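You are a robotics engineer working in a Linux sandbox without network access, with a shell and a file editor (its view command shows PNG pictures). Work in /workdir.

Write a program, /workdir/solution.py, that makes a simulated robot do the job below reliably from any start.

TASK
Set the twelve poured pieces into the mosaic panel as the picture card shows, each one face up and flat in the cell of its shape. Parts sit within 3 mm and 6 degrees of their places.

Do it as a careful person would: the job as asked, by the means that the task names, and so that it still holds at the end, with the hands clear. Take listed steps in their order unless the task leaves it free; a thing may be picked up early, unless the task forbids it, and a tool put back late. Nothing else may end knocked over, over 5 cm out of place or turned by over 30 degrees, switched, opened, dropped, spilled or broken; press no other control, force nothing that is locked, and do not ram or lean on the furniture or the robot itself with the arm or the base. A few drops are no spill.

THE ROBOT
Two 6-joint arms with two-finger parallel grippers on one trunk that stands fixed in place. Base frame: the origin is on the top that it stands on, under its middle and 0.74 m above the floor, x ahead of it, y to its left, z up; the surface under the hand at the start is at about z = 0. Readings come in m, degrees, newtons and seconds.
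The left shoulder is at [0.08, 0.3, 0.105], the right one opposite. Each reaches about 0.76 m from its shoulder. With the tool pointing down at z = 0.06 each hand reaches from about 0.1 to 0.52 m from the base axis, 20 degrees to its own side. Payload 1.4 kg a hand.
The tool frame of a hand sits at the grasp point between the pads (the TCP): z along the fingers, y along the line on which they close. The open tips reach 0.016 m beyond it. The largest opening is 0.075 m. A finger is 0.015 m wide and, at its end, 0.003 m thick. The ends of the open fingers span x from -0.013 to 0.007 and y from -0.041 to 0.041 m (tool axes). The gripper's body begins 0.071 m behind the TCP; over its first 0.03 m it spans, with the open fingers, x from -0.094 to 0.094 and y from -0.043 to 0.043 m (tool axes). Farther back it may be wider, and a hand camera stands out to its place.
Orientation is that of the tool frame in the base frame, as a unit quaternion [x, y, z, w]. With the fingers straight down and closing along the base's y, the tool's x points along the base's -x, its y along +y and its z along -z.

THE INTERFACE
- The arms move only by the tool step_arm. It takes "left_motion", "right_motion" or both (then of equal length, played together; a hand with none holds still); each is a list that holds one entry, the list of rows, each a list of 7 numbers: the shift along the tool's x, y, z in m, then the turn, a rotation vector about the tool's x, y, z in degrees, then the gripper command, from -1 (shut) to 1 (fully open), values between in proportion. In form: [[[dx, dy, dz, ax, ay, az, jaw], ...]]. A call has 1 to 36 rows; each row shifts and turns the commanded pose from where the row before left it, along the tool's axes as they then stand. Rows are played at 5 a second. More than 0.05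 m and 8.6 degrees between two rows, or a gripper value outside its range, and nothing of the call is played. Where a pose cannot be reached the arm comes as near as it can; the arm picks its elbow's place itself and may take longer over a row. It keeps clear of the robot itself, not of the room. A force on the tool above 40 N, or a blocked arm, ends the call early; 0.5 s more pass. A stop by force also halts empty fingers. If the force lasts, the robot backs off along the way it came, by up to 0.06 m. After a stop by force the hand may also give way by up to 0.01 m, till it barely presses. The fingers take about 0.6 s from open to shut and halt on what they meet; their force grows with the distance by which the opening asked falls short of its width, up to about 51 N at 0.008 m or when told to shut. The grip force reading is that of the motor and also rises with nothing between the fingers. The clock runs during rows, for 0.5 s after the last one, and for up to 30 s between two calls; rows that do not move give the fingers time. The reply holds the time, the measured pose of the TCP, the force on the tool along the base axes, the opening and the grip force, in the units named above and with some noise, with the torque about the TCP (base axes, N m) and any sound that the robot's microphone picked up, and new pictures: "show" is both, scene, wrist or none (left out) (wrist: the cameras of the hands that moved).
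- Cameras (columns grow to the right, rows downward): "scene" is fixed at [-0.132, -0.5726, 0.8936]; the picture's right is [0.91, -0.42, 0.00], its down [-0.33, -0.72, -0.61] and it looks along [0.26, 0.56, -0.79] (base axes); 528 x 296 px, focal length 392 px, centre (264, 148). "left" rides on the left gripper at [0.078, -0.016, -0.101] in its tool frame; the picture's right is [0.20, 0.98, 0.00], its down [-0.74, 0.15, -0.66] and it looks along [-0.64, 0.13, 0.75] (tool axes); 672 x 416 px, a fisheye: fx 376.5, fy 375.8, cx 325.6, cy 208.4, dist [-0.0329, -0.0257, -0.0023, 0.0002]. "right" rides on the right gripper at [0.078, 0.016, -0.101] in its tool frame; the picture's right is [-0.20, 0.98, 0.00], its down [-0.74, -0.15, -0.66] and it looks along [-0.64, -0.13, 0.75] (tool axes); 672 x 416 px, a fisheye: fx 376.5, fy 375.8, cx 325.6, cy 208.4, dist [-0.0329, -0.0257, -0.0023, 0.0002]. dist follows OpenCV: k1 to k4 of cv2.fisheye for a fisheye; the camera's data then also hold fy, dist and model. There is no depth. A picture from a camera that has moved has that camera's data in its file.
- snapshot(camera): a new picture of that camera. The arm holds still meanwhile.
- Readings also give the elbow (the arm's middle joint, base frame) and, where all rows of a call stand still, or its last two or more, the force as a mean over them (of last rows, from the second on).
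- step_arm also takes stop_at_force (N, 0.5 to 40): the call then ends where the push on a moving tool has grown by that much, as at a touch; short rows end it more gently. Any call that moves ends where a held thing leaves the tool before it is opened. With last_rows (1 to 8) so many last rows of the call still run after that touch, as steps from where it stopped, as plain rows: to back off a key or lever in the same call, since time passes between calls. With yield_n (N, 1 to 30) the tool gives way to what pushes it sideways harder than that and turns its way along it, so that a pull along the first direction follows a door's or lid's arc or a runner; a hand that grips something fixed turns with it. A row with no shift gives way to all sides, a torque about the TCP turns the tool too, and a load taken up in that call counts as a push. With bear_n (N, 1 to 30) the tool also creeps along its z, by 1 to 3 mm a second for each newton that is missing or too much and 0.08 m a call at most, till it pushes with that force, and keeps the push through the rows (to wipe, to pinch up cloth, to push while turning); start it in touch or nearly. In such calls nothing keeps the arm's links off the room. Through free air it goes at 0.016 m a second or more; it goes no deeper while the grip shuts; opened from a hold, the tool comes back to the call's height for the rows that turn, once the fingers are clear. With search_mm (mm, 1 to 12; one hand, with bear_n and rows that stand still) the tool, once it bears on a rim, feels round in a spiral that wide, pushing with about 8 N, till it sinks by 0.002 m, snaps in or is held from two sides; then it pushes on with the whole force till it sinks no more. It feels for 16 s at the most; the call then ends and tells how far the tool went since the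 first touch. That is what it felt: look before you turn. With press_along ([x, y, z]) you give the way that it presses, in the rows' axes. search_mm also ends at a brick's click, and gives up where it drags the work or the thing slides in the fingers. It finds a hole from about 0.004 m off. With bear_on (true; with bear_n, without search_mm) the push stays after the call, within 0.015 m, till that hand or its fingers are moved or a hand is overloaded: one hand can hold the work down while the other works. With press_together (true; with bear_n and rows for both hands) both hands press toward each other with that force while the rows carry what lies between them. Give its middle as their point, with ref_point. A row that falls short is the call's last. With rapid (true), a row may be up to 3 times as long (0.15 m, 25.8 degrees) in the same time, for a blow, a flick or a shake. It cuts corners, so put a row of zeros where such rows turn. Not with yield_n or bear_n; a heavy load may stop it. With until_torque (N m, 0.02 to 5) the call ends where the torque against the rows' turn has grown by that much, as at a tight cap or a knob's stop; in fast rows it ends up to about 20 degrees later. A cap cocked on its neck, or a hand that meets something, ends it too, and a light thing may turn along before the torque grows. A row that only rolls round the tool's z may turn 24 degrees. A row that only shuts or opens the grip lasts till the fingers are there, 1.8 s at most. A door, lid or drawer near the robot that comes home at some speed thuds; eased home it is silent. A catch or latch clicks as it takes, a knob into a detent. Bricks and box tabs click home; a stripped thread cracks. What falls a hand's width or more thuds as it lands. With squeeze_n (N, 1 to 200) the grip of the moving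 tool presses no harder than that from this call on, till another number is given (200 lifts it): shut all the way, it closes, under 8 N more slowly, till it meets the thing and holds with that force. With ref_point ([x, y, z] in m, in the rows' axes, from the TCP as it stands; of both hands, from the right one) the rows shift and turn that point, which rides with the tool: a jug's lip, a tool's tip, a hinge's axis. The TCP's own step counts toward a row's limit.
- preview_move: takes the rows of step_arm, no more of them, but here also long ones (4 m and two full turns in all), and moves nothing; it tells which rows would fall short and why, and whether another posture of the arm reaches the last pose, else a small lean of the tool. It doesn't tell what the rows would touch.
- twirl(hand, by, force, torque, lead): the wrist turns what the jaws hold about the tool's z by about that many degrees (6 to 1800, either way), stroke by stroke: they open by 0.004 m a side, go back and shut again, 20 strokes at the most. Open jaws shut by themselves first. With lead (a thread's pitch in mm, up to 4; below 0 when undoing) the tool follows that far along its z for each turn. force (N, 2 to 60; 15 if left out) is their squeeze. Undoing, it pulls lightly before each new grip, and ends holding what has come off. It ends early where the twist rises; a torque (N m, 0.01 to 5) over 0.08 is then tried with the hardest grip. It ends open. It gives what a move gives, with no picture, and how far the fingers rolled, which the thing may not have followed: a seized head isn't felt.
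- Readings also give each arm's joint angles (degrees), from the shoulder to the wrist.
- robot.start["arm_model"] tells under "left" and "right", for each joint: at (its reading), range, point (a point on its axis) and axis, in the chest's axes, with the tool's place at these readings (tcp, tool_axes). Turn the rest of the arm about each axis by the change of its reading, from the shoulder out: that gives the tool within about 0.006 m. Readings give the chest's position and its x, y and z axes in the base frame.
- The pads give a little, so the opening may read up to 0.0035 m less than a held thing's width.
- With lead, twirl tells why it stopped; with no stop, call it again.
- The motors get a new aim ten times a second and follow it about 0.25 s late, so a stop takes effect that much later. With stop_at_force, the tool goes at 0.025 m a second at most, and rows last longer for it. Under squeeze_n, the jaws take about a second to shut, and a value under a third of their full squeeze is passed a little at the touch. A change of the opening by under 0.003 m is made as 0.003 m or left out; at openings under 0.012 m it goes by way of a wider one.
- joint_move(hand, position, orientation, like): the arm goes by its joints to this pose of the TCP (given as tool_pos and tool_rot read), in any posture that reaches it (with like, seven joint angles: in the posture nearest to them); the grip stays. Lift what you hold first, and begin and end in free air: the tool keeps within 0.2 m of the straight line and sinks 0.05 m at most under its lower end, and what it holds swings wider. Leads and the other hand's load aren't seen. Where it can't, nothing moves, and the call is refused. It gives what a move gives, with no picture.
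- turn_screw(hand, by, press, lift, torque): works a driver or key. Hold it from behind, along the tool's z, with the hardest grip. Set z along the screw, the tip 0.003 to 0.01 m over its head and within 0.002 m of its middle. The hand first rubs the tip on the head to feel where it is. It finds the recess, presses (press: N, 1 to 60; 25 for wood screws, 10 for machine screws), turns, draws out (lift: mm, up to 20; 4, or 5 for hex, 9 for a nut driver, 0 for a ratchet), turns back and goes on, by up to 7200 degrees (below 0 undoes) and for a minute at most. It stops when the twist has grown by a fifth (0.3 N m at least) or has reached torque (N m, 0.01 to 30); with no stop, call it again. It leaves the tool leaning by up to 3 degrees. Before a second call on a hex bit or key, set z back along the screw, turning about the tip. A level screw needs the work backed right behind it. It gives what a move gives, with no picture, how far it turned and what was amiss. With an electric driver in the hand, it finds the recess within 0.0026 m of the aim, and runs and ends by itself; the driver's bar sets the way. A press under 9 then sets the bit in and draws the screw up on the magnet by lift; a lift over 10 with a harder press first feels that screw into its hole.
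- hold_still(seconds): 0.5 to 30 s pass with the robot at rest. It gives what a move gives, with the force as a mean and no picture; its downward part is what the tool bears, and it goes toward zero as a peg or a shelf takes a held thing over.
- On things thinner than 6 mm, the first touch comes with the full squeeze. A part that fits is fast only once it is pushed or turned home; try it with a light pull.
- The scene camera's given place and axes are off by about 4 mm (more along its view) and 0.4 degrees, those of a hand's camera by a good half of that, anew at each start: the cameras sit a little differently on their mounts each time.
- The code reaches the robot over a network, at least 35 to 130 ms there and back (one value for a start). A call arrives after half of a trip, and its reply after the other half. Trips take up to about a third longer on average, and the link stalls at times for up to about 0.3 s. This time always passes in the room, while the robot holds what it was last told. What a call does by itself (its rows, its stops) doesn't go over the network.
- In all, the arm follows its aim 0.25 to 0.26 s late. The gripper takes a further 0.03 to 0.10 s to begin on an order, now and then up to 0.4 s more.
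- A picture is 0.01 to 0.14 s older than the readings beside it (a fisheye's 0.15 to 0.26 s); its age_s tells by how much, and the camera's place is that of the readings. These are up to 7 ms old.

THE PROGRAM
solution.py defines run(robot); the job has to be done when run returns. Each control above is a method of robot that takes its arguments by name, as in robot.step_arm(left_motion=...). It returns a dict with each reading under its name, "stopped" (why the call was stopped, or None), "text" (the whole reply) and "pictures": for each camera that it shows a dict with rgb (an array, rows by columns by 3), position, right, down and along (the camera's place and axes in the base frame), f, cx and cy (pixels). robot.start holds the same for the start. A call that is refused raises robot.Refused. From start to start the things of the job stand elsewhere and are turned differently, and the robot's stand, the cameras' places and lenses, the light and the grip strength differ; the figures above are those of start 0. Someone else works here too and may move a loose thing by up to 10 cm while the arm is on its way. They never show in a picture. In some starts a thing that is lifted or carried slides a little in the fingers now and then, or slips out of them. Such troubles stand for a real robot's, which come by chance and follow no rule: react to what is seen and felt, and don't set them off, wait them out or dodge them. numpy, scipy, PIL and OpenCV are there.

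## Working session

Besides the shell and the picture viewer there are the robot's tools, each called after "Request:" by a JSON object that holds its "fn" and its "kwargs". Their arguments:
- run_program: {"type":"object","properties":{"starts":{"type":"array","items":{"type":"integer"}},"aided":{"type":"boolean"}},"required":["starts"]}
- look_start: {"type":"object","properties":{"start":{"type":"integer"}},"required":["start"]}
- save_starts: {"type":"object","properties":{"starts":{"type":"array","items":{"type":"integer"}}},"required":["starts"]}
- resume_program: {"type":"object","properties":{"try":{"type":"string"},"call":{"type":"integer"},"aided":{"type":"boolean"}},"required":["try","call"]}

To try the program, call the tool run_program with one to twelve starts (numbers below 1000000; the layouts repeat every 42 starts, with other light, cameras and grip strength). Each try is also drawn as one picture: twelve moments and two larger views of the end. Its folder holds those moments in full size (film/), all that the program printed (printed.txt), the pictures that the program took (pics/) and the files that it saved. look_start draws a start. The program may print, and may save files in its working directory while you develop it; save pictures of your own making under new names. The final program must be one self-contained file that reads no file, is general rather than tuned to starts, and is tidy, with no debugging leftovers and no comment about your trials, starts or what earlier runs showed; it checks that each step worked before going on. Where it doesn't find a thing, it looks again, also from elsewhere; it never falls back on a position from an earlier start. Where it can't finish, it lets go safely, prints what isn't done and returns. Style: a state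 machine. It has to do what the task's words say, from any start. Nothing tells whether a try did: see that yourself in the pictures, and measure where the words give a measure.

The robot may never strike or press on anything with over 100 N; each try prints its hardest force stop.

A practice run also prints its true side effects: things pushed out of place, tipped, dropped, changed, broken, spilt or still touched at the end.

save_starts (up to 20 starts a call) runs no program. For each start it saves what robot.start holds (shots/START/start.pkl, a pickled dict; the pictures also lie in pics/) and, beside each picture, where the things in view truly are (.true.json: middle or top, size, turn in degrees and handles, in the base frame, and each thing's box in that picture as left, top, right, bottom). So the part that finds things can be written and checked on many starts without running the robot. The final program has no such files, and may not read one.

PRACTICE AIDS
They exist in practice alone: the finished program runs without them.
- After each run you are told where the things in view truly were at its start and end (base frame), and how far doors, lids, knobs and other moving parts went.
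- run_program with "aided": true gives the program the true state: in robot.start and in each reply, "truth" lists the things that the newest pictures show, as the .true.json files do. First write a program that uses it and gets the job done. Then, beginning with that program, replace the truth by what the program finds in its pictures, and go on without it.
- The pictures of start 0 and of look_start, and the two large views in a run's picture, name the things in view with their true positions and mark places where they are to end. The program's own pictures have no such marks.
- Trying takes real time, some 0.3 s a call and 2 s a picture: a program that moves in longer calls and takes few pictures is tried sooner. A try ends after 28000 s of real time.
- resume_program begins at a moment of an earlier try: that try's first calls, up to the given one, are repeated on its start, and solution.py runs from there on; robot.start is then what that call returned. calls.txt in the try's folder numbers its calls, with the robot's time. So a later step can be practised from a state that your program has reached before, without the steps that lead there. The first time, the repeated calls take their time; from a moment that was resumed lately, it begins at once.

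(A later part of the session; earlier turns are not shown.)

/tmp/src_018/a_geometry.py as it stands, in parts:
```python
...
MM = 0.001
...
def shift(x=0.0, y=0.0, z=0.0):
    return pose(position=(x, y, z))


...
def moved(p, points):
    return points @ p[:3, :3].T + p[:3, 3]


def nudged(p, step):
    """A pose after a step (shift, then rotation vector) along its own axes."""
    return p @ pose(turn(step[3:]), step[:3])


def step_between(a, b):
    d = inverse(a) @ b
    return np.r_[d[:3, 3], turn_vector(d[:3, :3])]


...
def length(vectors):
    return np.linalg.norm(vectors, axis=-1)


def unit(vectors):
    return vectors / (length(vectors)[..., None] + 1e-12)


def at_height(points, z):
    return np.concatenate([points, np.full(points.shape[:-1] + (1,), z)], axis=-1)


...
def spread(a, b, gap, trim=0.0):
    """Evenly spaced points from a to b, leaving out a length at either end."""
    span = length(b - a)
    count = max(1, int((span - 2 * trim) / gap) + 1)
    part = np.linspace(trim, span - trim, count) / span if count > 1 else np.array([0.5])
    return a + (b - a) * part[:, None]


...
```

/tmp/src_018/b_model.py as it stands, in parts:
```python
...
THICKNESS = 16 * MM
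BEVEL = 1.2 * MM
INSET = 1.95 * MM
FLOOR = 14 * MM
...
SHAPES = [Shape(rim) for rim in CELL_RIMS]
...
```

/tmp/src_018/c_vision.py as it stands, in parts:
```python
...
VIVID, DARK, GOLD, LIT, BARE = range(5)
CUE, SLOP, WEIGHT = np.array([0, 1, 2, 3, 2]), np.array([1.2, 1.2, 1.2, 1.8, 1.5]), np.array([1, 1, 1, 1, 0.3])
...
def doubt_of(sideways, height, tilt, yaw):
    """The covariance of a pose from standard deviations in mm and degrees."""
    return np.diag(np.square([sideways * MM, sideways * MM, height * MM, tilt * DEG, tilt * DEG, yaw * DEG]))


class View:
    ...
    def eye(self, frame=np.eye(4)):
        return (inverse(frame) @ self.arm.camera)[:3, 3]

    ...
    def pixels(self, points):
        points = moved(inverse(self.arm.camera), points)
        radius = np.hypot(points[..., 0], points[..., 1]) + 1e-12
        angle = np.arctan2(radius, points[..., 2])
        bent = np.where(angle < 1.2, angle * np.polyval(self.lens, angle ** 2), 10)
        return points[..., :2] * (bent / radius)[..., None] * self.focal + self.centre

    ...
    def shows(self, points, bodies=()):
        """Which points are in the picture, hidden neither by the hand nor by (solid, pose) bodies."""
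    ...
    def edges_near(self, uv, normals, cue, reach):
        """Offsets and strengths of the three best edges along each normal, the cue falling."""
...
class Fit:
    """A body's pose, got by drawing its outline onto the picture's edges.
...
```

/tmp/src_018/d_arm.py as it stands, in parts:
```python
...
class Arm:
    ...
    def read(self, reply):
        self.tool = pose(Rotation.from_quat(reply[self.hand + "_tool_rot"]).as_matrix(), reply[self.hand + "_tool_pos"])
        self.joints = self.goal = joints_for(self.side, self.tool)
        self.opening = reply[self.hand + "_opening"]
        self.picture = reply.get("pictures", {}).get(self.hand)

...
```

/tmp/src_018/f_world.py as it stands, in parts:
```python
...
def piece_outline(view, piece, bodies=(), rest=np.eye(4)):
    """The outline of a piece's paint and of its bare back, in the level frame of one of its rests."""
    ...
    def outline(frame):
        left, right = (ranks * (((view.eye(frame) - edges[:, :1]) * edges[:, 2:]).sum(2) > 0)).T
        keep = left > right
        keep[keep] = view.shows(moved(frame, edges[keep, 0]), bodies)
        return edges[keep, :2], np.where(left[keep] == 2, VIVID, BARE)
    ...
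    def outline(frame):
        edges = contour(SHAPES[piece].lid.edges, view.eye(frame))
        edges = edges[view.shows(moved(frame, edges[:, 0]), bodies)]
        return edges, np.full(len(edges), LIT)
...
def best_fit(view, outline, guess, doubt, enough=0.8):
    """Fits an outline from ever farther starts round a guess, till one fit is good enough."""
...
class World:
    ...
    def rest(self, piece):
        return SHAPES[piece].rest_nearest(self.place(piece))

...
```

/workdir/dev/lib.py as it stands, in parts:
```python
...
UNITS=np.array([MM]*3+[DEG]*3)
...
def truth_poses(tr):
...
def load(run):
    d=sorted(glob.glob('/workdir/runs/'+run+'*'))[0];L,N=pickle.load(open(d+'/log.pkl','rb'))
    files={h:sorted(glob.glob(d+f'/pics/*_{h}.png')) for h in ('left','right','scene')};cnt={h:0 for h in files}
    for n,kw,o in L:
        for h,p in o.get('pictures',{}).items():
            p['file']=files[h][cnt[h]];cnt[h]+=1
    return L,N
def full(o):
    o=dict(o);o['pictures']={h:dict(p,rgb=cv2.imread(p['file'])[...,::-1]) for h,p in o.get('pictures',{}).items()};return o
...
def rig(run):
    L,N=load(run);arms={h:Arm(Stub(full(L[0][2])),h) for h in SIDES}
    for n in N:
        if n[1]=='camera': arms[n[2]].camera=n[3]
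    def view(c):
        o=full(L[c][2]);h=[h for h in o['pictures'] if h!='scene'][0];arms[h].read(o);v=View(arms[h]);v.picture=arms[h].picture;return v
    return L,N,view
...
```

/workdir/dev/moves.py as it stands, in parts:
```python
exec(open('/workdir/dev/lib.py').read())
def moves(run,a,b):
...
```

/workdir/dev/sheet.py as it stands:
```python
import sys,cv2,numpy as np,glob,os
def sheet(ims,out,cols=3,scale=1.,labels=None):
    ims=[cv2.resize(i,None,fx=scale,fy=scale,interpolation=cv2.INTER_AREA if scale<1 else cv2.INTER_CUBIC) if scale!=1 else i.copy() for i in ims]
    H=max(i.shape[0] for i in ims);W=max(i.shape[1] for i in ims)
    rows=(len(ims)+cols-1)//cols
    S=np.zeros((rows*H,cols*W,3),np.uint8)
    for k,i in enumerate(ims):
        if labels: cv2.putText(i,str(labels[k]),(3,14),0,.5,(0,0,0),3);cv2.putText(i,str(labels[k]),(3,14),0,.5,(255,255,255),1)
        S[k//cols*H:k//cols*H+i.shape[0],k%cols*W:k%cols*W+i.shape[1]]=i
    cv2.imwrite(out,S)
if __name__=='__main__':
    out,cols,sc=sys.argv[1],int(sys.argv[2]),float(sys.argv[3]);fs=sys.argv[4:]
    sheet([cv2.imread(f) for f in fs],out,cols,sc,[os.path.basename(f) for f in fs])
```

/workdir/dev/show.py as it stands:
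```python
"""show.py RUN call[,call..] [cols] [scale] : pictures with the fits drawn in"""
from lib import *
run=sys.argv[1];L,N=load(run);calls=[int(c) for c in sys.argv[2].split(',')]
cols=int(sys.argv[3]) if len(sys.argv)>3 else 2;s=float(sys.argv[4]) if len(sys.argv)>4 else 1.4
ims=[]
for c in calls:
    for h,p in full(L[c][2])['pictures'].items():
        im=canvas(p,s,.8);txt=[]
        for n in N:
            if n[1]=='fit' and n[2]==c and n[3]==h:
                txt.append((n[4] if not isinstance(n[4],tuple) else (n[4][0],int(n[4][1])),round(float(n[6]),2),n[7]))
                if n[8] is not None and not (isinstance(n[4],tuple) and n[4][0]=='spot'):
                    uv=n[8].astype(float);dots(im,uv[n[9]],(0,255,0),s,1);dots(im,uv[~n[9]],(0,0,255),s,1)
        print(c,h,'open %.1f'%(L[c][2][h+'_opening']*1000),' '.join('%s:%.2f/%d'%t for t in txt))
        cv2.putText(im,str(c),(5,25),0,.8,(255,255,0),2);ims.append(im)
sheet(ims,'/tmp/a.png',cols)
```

```bash
cd /workdir/dev; cat > /tmp/t4.py <<'E'
exec(open('/workdir/dev/lib.py').read())
data=pickle.load(open('/tmp/rel.pkl','rb'))
rigs={};views=[]
for d in data:
    if d['run'] not in rigs: rigs={d['run']:rig(d['run'])}
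    L,N,view=rigs[d['run']];v=view(d['call'])
    k=d['piece'];out=piece_outline(v,k)
    res=[]
    for name,P in (('fit',d['pose']),('cor',shift(*unit(v.eye()-d['pose'][:3,3])*1.55*MM)@d['pose'])):
        edges,kinds=out(P);pts,al=edges[:,0],edges[:,1]
        uv,*b=v.pixels(moved(P,pts+np.eye(4,3,-1)[:,None]*1e-5));sl=(np.stack(b,1)-uv[:,None])/1e-5
        t=unit((sl*al[...,None]).sum(1));n=np.c_[-t[:,1],t[:,0]]
        off,st=v.edges_near(uv,n,CUE[kinds],3)
        cls=np.where(np.abs(al[:,2])>.5,0,np.where(pts[:,2]<1e-4,1,np.where(pts[:,2]>THICKNESS-1e-4,2,3)))
        res.append((cls,off[:,0],st[:,0]))
    views.append(res)
for j,name in enumerate(('fit','cor')):
    cls,off,st=[np.concatenate([r[j][i] for r in views]) for i in range(3)]
    for c,nm in enumerate(('vertical','bottom','top inner','top outer')):
        m=(cls==c)&(st>.5);print(name,nm,m.sum(),'median px %.2f'%np.median(off[m]),'iqr',np.percentile(off[m],[25,75]))
E
python /tmp/t4.py
```

```text
fit vertical 2891 median px 0.33 iqr [0.15 0.5 ]
fit bottom 9902 median px -0.06 iqr [-0.19  0.07]
fit top inner 2676 median px -0.03 iqr [-0.19  0.11]
fit top outer 10950 median px -0.05 iqr [-0.2  0.1]
cor vertical 2901 median px -0.48 iqr [-0.66 -0.32]
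cor bottom 9843 median px -0.64 iqr [-0.8  -0.49]
cor top inner 2751 median px -0.71 iqr [-0.88 -0.56]
cor top outer 10995 median px -0.75 iqr [-0.93 -0.59]
```

```bash
cd /workdir/dev; for x in "018_start28 46 56" "018_start23 83 91" "018_start32 142 151"; do set -- $x; echo == $1; awk -v a=$2 -v b=$3 '$1>=a && $1<=b' ../runs/$1/said.txt | cut -c1-160; done; cat > /tmp/t2.py <<'E'
exec(open('/workdir/dev/lib.py').read())
for run,k,cs in (('018_start28',5,range(50,57)),('018_start23',1,range(85,92)),('018_start32',4,range(145,152))):
    L,N=load(run)
    for c in cs:
        tp=truth_poses(L[c][2].get('truth',[]))
        t=[t for t in L[c][2].get('truth',[]) if 'piece' in t['name'] and list(truth_poses([t]))[0]==k]
        h=list(L[c][2]['pictures'])
        print(run,c,L[c][0],[ (np.array(x['centre'])*1000,x['yaw'],x['tilt']) for x in t],h and (L[c][2][h[0]+'_opening'],L[c][2][h[0]+'_tool_pos'],L[c][2]['pictures'][h[0]].get('age_s')))
E
python /tmp/t2.py
```

```text
== 018_start28
46 reach 5
47 grip 5
48   error [ 2.59 -0.42 -0.7  -0.2   0.25 -0.33] sunk -1.1
49   error [-0.26 -0.    0.19 -0.15  0.29  0.04] sunk 0.3
50   held [-0.37  1.25  0.29  0.7  11.62 -2.93]
50 carry 5
52 insert 5
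53   near [ 0.27 -1.05 21.26  0.04  0.    0.09] 1.0 21.3
54   near [-0.21 -0.37  9.94  0.04  0.01  0.15] 0.5 10.0
54 inspect 5
55 choose 5
55   plan 8 1 Grasp cost 1.4 None
56 reach 8
== 018_start23
83   held [-1.03 -0.47 -0.17 -0.28 -0.08  0.8 ]
83 carry 1
84 insert 1
85   near [-3.14 -1.9  21.34 -0.4   0.57  0.15] 3.6 21.7
86   near [ 0.03 -0.78 20.6  -0.26 -0.05 -0.21] 0.8 20.7
87   near [-0.59 -1.13  8.32 -0.18  0.03 -0.09] 1.2 8.4
88   near [ 0.53  0.66  7.01 -0.15  0.35  0.31] 0.9 7.2
89   near [ 0.58 -0.08  8.39  0.07 -0.28 -0.26] 0.7 8.5
89 inspect 1
90 choose 1
90   plan 2 1 Grasp cost 2.3 None
91 reach 2
== 018_start32
143 grip 4
144   error [ 2.09  0.44 -0.19 -0.03 -0.25 -0.08] sunk -0.6
145   error [ 1.72  0.61 -0.48 -0.38 -0.05 -0.18] sunk -0.8
146   held [ 1.36 -2.35 -1.97  0.3   0.64 -0.64]
146 carry 4
147 insert 4
148   near [ 0.78  1.19 17.84  0.56  0.01  0.19] 1.4 18.1
149   near [-0.18  0.21  6.87  0.28 -0.19 -0.02] 0.3 7.0
149 inspect 4
150 choose 4
150 check 4
018_start28 50 step_arm [(array([167., 393.,  57.]), 92.0, 1)] (0.0547, [0.1738, 0.383, 0.0771], 0.221)
018_start28 51 step_arm [(array([353.,  60.,  61.]), -88.0, 13)] []
018_start28 52 step_arm [(array([353.,  61.,  60.]), -88.0, 13)] (0.0547, [0.3555, 0.0762, 0.0712], 0.229)
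018_start28 53 step_arm [(array([358.,  64.,  48.]), -87.0, 12)] (0.0547, [0.3603, 0.0798, 0.0585], 0.214)
018_start28 54 step_arm [(array([358.,  65.,  36.]), -87.0, 12)] (0.0547, [0.3606, 0.0797, 0.0471], 0.209)
018_start28 55 step_arm [(array([356.,  58.,  22.]), -90.0, 0)] (0.0615, [0.3621, 0.0792, 0.0653], 0.207)
018_start28 56 preview_move [(array([356.,  58.,  22.]), -90.0, 0)] []
018_start23 85 step_arm [(array([253.,  94.,  49.]), -88.0, 2)] (0.0533, [0.259, 0.0846, 0.0632], 0.163)
018_start23 86 step_arm [(array([254.,  90.,  49.]), -89.0, 1)] (0.0533, [0.2601, 0.082, 0.0626], 0.174)
018_start23 87 step_arm [(array([254.,  91.,  36.]), -89.0, 1)] (0.0533, [0.2604, 0.083, 0.0502], 0.194)
018_start23 88 step_arm [(array([256.,  90.,  35.]), -88.0, 2)] (0.0533, [0.2622, 0.082, 0.0493], 0.191)
018_start23 89 step_arm [(array([255.,  90.,  36.]), -89.0, 1)] (0.0533, [0.261, 0.0822, 0.0509], 0.169)
018_start23 90 step_arm [(array([259.,  93.,  22.]), -89.0, 0)] (0.0603, [0.2598, 0.083, 0.0683], 0.187)
018_start23 91 preview_move [(array([259.,  93.,  22.]), -89.0, 0)] []
018_start32 145 step_arm [(array([198., -98.,   8.]), 2.0, 0)] (0.0737, [0.1905, -0.0927, 0.0278], 0.178)
018_start32 146 step_arm [(array([199., -95.,  58.]), 1.0, 0)] (0.0621, [0.1905, -0.0905, 0.078], 0.157)
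018_start32 147 step_arm [(array([463., -48.,  62.]), 174.0, 1)] (0.0621, [0.4672, -0.0391, 0.0794], 0.159)
018_start32 148 step_arm [(array([465., -52.,  46.]), 175.0, 1)] (0.0621, [0.4696, -0.0427, 0.0639], 0.173)
018_start32 149 step_arm [(array([466., -51.,  35.]), 175.0, 1)] (0.0621, [0.4706, -0.0422, 0.0532], 0.155)
018_start32 150 step_arm [(array([463., -47.,  22.]), 175.0, 0)] (0.0692, [0.4708, -0.0413, 0.0721], 0.15)
018_start32 151 step_arm [(array([463., -47.,  22.]), 175.0, 0)] []
```

```bash
cd /workdir/dev; python show.py 018_start28 50,54 2 1.3; cp /tmp/a.png /tmp/b1.png; python show.py 018_start23 83,89 2 1.3; cp /tmp/a.png /tmp/b2.png; python show.py 018_start32 146,149 2 1.3; python -c "
import cv2,numpy as np
cv2.imwrite('/tmp/a.png',np.vstack([cv2.imread(f) for f in ('/tmp/b1.png','/tmp/b2.png','/tmp/a.png')]))"
```

```text
50 left open 54.7 held:0.83/103
54 left open 54.7 held:0.65/103 12:0.88/679
83 left open 53.3 held:0.77/106
89 left open 53.3 held:0.69/106 12:0.86/704
146 right open 62.1 held:0.77/104
149 right open 62.1 held:0.53/104 12:0.80/629
```

View /tmp/a.png

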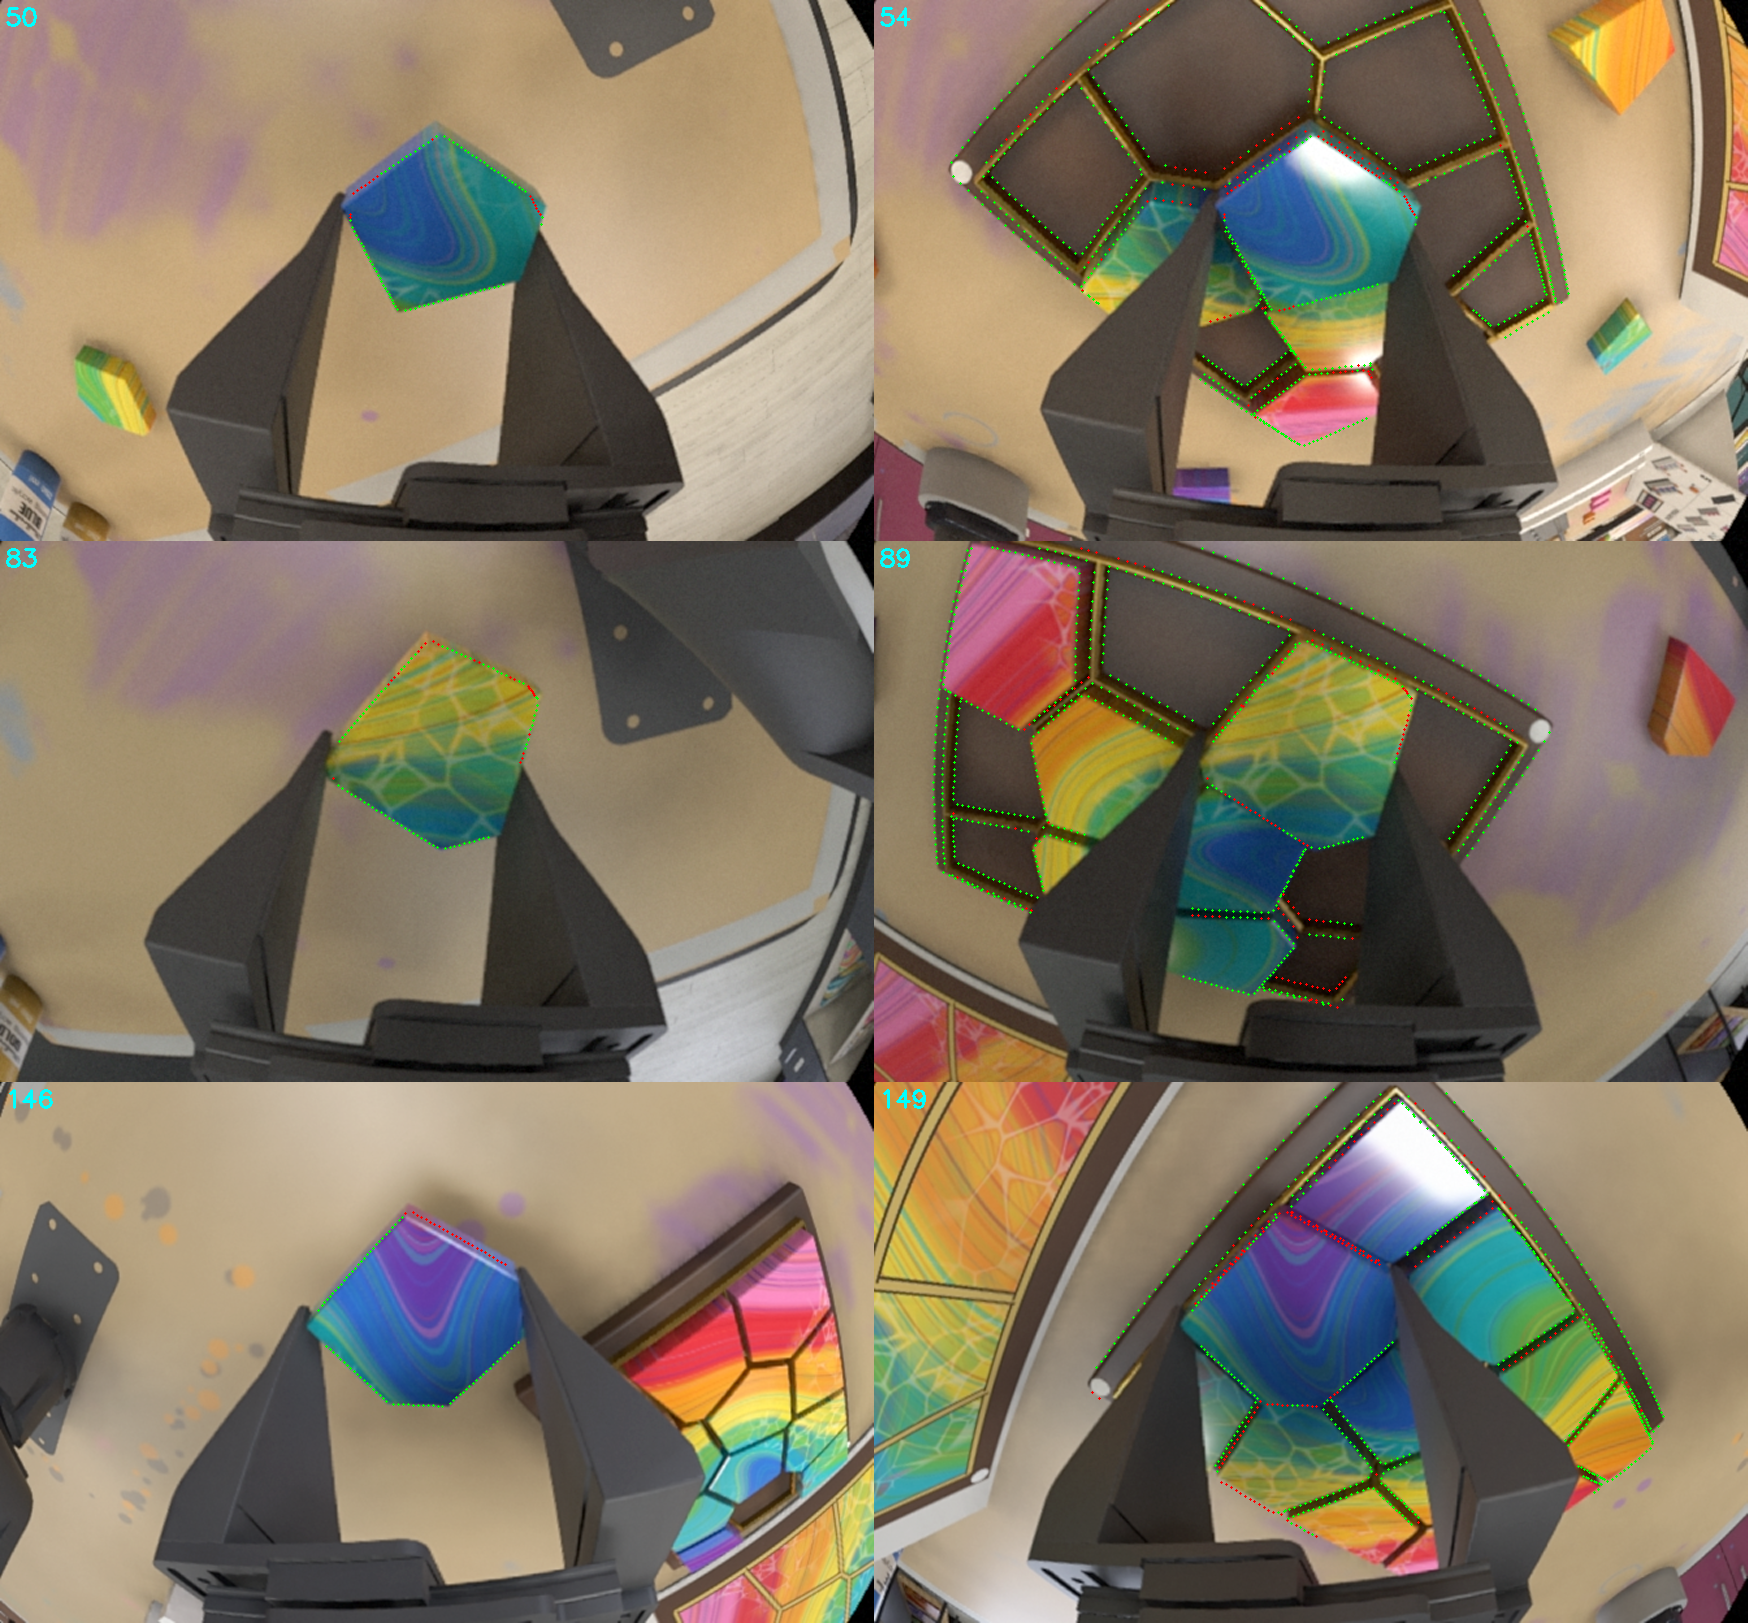

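```bash
cd /workdir/dev; cat > /tmp/mk.py <<'E'
exec(open('/workdir/dev/lib.py').read())
data=pickle.load(open('/tmp/rel.pkl','rb'))
rigs={};out=[]
for d in data:
    if d['run'] not in rigs: rigs={d['run']:rig(d['run'])}
    L,N,view=rigs[d['run']]
    fits=[n for n in N if n[1]=='fit' and n[4]=='held' and d['call']<=n[2]<=d['c']]
    d['slid']=np.abs(step_between(fits[0][5],fits[-1][5])[:3]).max()>.6*MM
    pre=[n for n in N if n[1]=='fit' and n[4]==d['piece'] and n[2]<d['call']][-1]
    d['pre_call'],d['pre']=pre[2],pre[5]
    d['last']=fits[-1][5]
    out.append(d)
pickle.dump(out,open('/tmp/rel.pkl','wb'));print(sum(d['slid'] for d in out))
E
python /tmp/mk.py; sed -i 's/^INSET = 1.95 \* MM/INSET = 2.2 * MM/' ../src/b_model.py; cat > /tmp/t5.py <<'E'
exec(open('/workdir/dev/lib.py').read())
data=[d for d in pickle.load(open('/tmp/rel.pkl','rb')) if not d['slid']]
rigs={};rows=[];E=[]
for d in data:
    if d['run'] not in rigs: rigs={d['run']:rig(d['run'])}
    L,N,view=rigs[d['run']];v=view(d['call']);k=d['piece'];sh=SHAPES[k]
    true=shift(*d['err']*MM)@d['pose']
    f=Fit(v,piece_outline(v,k),true,doubt_of(2,1.5,1.2,6),(5,3,2));e=(true-f.pose)[:3,3]/MM;E.append(e)
    if length(e)>2: continue
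    P=f.pose;eye=v.eye(P)
    for a,b,nrm in zip(sh.outline.corners,sh.outline.ends,sh.outline.normals):
        if length(a-b)<0.01: continue
        g=unit(eye-at_height((a+b)/2,.008))[:2]@nrm
        if g<=0: continue
        r=[g]
        for z,ins,cue in ((0,0,0),(THICKNESS-BEVEL,0,0),(THICKNESS-BEVEL,0,3),(THICKNESS,BEVEL,3)):
            pts=at_height(spread(a,b,1.5*MM,2*MM)-nrm*ins,z);pts=pts[v.shows(moved(P,pts))]
            if len(pts)<5: break
            al=np.tile(at_height(unit(a-b),0),(len(pts),1))
            uv,*bb=v.pixels(moved(P,pts+np.eye(4,3,-1)[:,None]*1e-5));sl=(np.stack(bb,1)-uv[:,None])/1e-5
            t=unit((sl*al[...,None]).sum(1));n=np.c_[-t[:,1],t[:,0]]
            n*=np.sign((n*(uv-v.pixels(moved(P,np.array([0,0,THICKNESS]))))).sum(1))[:,None]
            off,st=v.edges_near(uv,n,np.full(len(pts),cue),5);near=(np.abs(off)<1.6)*st
            r+=[near.max(1).mean(),np.median(off[np.arange(len(off)),near.argmax(1)][near.max(1)>.2]) if (near.max(1)>.2).sum()>3 else np.nan]
        else: rows.append(r)
E=np.array(E);print('err',np.median(E,0),E.std(0),(length(E)>2.5).sum())
R=np.array(rows)
for lo,hi in ((0,.05),(.05,.1),(.1,.15),(.15,.2),(.2,.3),(.3,.4),(.4,.5),(.5,1)):
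    r=R[(R[:,0]>=lo)&(R[:,0]<hi)]
    print(lo,len(r),' | '.join('%s st %.2f (%.2f) off %.2f±%.2f'%(nm,np.median(r[:,1+2*i]),np.percentile(r[:,1+2*i],15),np.nanmedian(r[:,2+2*i]),np.nanstd(r[:,2+2*i])) for i,nm in enumerate(('bot','outerV','outerL','innerL'))))
E
python /tmp/t5.py 2>&1 | grep -v Warn
```

```text
11
  print(lo,len(r),' | '.join('%s st %.2f (%.2f) off %.2f±%.2f'%(nm,np.median(r[:,1+2*i]),np.percentile(r[:,1+2*i],15),np.nanmedian(r[:,2+2*i]),np.nanstd(r[:,2+2*i])) for i,nm in enumerate(('bot','outerV','outerL','innerL'))))
  var = nanvar(a, axis=axis, dtype=dtype, out=out, ddof=ddof,
err [ 0.37 -0.02  0.22] [0.67 0.64 0.65] 4
0 7 bot st 1.20 (1.10) off 0.08±0.16 | outerV st 1.24 (1.04) off 0.35±0.38 | outerL st 1.25 (1.09) off 0.35±0.37 | innerL st 0.00 (0.00) off 0.08±0.00
0.05 13 bot st 0.81 (0.62) off 0.14±0.24 | outerV st 0.54 (0.26) off 0.43±0.89 | outerL st 0.70 (0.33) off 0.43±0.66 | innerL st 0.01 (0.00) off nan±nan
0.1 21 bot st 0.98 (0.25) off 0.05±0.23 | outerV st 0.23 (0.05) off 0.81±0.65 | outerL st 0.44 (0.15) off 0.30±0.74 | innerL st 0.01 (0.00) off nan±nan
0.15 27 bot st 0.95 (0.55) off 0.05±0.08 | outerV st 0.25 (0.04) off 0.44±0.29 | outerL st 0.29 (0.15) off 0.33±0.31 | innerL st 0.01 (0.00) off 1.04±0.64
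0.2 51 bot st 0.93 (0.34) off 0.05±0.17 | outerV st 0.16 (0.03) off 0.62±0.55 | outerL st 0.44 (0.12) off 0.75±0.49 | innerL st 0.01 (0.00) off nan±nan
0.3 118 bot st 1.14 (0.74) off -0.07±0.12 | outerV st 0.04 (0.02) off 0.69±0.75 | outerL st 0.24 (0.04) off 0.99±0.56 | innerL st 0.01 (0.00) off -0.34±0.70
0.4 104 bot st 1.17 (0.94) off -0.11±0.13 | outerV st 0.03 (0.02) off 0.49±1.08 | outerL st 0.13 (0.03) off 1.13±0.70 | innerL st 0.01 (0.00) off -0.15±0.20
0.5 91 bot st 1.19 (1.14) off -0.09±0.07 | outerV st 0.03 (0.01) off -1.03±0.35 | outerL st 0.04 (0.02) off 0.87±0.97 | innerL st 0.01 (0.00) off -0.14±0.00
```

```bash
cd /workdir/dev; cat > /tmp/t6.py <<'E'
exec(open('/workdir/dev/lib.py').read())
data=[d for d in pickle.load(open('/tmp/rel.pkl','rb')) if not d['slid']]
CUE=np.r_[CUE,3,0];SLOP=np.r_[SLOP,1.8,1.8];WEIGHT=np.r_[WEIGHT,.5,.5]
def variant(graze,kind):
    def po(view,piece,bodies=(),rest=np.eye(4)):
        E=SHAPES[piece].solid.edges
        edges=E@rest[:3,:3].T+np.eye(4,1)*rest[:3,3]
        ranks=np.where(E[:,2:,2]<-.99,1,2)
        shoulder=(np.abs(E[:,3,2])<.01)&(E[:,2,2]>.5)
        def outline(frame):
            facing=(unit(view.eye(frame)-edges[:,:1])*edges[:,2:]).sum(2)
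            left,right=(ranks*(facing>0)).T
            sheen=shoulder&(left==2)&(facing[:,1]>0)&(facing[:,1]<graze)
            keep=(left>right)|sheen
            keep[keep]=view.shows(moved(frame,edges[keep,0]),bodies)
            return edges[keep,:2],np.where(sheen[keep],kind,np.where(left[keep]==2,VIVID,BARE))
        return outline
    return po
V={'old':variant(0,5),'L.2':variant(.2,5),'L.3':variant(.3,5),'L.4':variant(.4,5),'V.3':variant(.3,6),'L1':variant(1,5)}
rigs={};E={k:[] for k in V};S={k:[] for k in V};dice=np.random.default_rng(1)
for d in data:
    if d['run'] not in rigs: rigs={d['run']:rig(d['run'])}
    L,N,view=rigs[d['run']];v=view(d['call']);k=d['piece']
    true=shift(*d['err']*MM)@d['pose']
    starts=[shift(y=true[1,3]-d['pre'][1,3])@d['pre']]+[nudged(true,dice.normal(size=6)*[1.5,1.5,1,.7,.7,2]*UNITS) for _ in range(2)]
    for name,po in V.items():
        fs=[best_fit(v,po(v,k),s,doubt_of(2,1.5,1.2,6)) for s in starts]
        E[name].append([(true-f.pose)[:3,3]/MM for f in fs]);S[name].append([f.support for f in fs])
for name in V:
    e=np.array(E[name]);s=np.array(S[name]);n=length(e-np.median(e,(0,1)))
    print(name,np.median(e,(0,1)),e.std((0,1)),'>2.5:',(n>2.5).sum(0),'>3.5',(n>3.5).sum(0),'support',np.percentile(s,[1,5,50]),[(data[i]['run'][2:],data[i]['call'],data[i]['piece'],round(float(n[i].max()),1)) for i in np.where(n.max(1)>3)[0]])
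E
time python /tmp/t6.py 2>&1 | grep -v Warn
```

```text
old [ 0.4  -0.01  0.15] [1.16 0.68 1.58] >2.5: [17  7  6] >3.5 [14  3  2] support [0.6  0.9  0.99] [('5_start3', 126, 8, 3.9), ('5_start39', 76, 8, 4.9), ('5_start7', 145, 1, 3.2), ('7_start10', 140, 1, 42.2), ('7_start11', 64, 6, 4.1), ('7_start14', 53, 9, 17.9), ('7_start16', 113, 0, 5.2), ('7_start19', 120, 8, 3.9), ('7_start20', 44, 6, 8.6), ('8_start23', 83, 1, 5.9), ('8_start24', 118, 4, 4.6), ('8_start25', 176, 8, 4.9), ('8_start26', 92, 8, 5.8), ('8_start27', 104, 8, 5.1), ('8_start28', 50, 5, 8.7), ('8_start32', 146, 4, 6.2), ('8_start39', 77, 8, 4.4)]
L.2 [ 0.4  -0.01  0.17] [1.1  0.68 1.55] >2.5: [15  4  6] >3.5 [9 2 2] support [0.6  0.89 0.99] [('5_start3', 126, 8, 3.1), ('5_start7', 145, 1, 3.2), ('7_start10', 140, 1, 41.3), ('7_start11', 64, 6, 3.8), ('7_start14', 53, 9, 17.9), ('7_start16', 113, 0, 5.2), ('7_start19', 120, 8, 3.5), ('7_start20', 44, 6, 8.6), ('8_start23', 83, 1, 4.3), ('8_start24', 118, 4, 4.6), ('8_start25', 176, 8, 4.9), ('8_start26', 92, 8, 4.2), ('8_start27', 104, 8, 5.1), ('8_start28', 50, 5, 8.7)]
L.3 [ 0.4  -0.01  0.15] [1.03 0.67 1.54] >2.5: [13  4  4] >3.5 [7 2 0] support [0.71 0.89 0.99] [('5_start3', 126, 8, 3.0), ('5_start7', 145, 1, 3.1), ('7_start10', 140, 1, 41.1), ('7_start11', 64, 6, 3.8), ('7_start14', 53, 9, 17.9), ('7_start16', 113, 0, 5.2), ('7_start19', 120, 8, 3.5), ('7_start20', 44, 6, 8.2), ('8_start23', 83, 1, 4.3), ('8_start25', 176, 8, 4.9), ('8_start26', 92, 8, 4.2), ('8_start28', 50, 5, 6.1)]
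L.4 [ 0.45 -0.02  0.09] [1.01 0.67 1.54] >2.5: [13  4  3] >3.5 [7 1 0] support [0.74 0.89 0.99] [('5_start7', 145, 1, 3.1), ('7_start10', 140, 1, 41.1), ('7_start11', 64, 6, 3.8), ('7_start14', 53, 9, 17.8), ('7_start16', 113, 0, 5.2), ('7_start19', 120, 8, 3.4), ('7_start20', 44, 6, 8.6), ('8_start23', 83, 1, 4.2), ('8_start26', 92, 8, 4.2), ('8_start28', 50, 5, 6.0)]
V.3 [ 0.4  -0.01  0.15] [1.02 0.67 1.55] >2.5: [12  4  4] >3.5 [6 2 0] support [0.7  0.9  0.99] [('5_start3', 126, 8, 3.4), ('5_start7', 145, 1, 3.1), ('7_start10', 140, 1, 41.3), ('7_start11', 64, 6, 4.1), ('7_start14', 53, 9, 17.9), ('7_start16', 113, 0, 5.2), ('7_start19', 120, 8, 3.5), ('7_start20', 44, 6, 8.3), ('8_start25', 176, 8, 4.9), ('8_start26', 92, 8, 4.2), ('8_start28', 50, 5, 3.9)]
L1 [ 0.55 -0.03 -0.06] [1.03 0.68 1.59] >2.5: [16  9  7] >3.5 [7 2 0] support [0.63 0.87 0.97] [('5_start12', 50, 7, 6.3), ('5_start3', 126, 8, 3.6), ('7_start10', 140, 1, 41.4), ('7_start11', 64, 6, 3.3), ('7_start14', 53, 9, 16.4), ('7_start16', 113, 0, 5.2), ('7_start19', 120, 8, 3.5), ('7_start20', 44, 6, 8.5), ('8_start23', 83, 1, 4.0), ('8_start26', 92, 8, 4.2), ('8_start28', 22, 6, 3.4), ('8_start28', 50, 5, 4.1), ('8_start7', 79, 4, 3.3)]
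real	0m58.995s
user	0m58.133s
sys	0m0.557s
```

```bash
cd /workdir; ls; ls src dev; wc -l src/*; ls runs | tail -30
```

```text
dev
pics
runs
shots
solution.py
src
start0
dev:
brief.py
build.py
cam.py
common.py
cover.py
ctl.py
e1.py
e2.py
e3.py
e4.py
e5.py
e6.py
e7.py
e8.py
ed.py
fallset.py
fing.py
fit2.py
fitpanel.py
hue.py
hues.txt
k0.py
kin.py
layouts.py
lib.py
mounts.pkl
moved.py
moves.py
pan.py
panel.pkl
panel2.pkl
pc.pkl
pc.py
rec.py
release.py
selfc.py
selfc2.py
sheet.py
show.py
slips.py
t.py
tex.pkl

src:
a_geometry.py
b_model.py
c_vision.py
d_arm.py
e_belief.py
e_spot.py
f_world.py
g_plan.py
h_job.py
   205 src/a_geometry.py
   155 src/b_model.py
   165 src/c_vision.py
   139 src/d_arm.py
   102 src/e_belief.py
   209 src/e_spot.py
   391 src/f_world.py
   345 src/g_plan.py
   464 src/h_job.py
  2175 total
015_start3
015_start31
015_start37
015_start39
015_start4
015_start7
016_start10
016_start11
016_start13
016_start16
016_start17
016_start18
017_start10
017_start11
017_start14
017_start16
017_start19
017_start20
018_start22
018_start23
018_start24
018_start25
018_start26
018_start27
018_start28
018_start30
018_start32
018_start37
018_start39
018_start7
```

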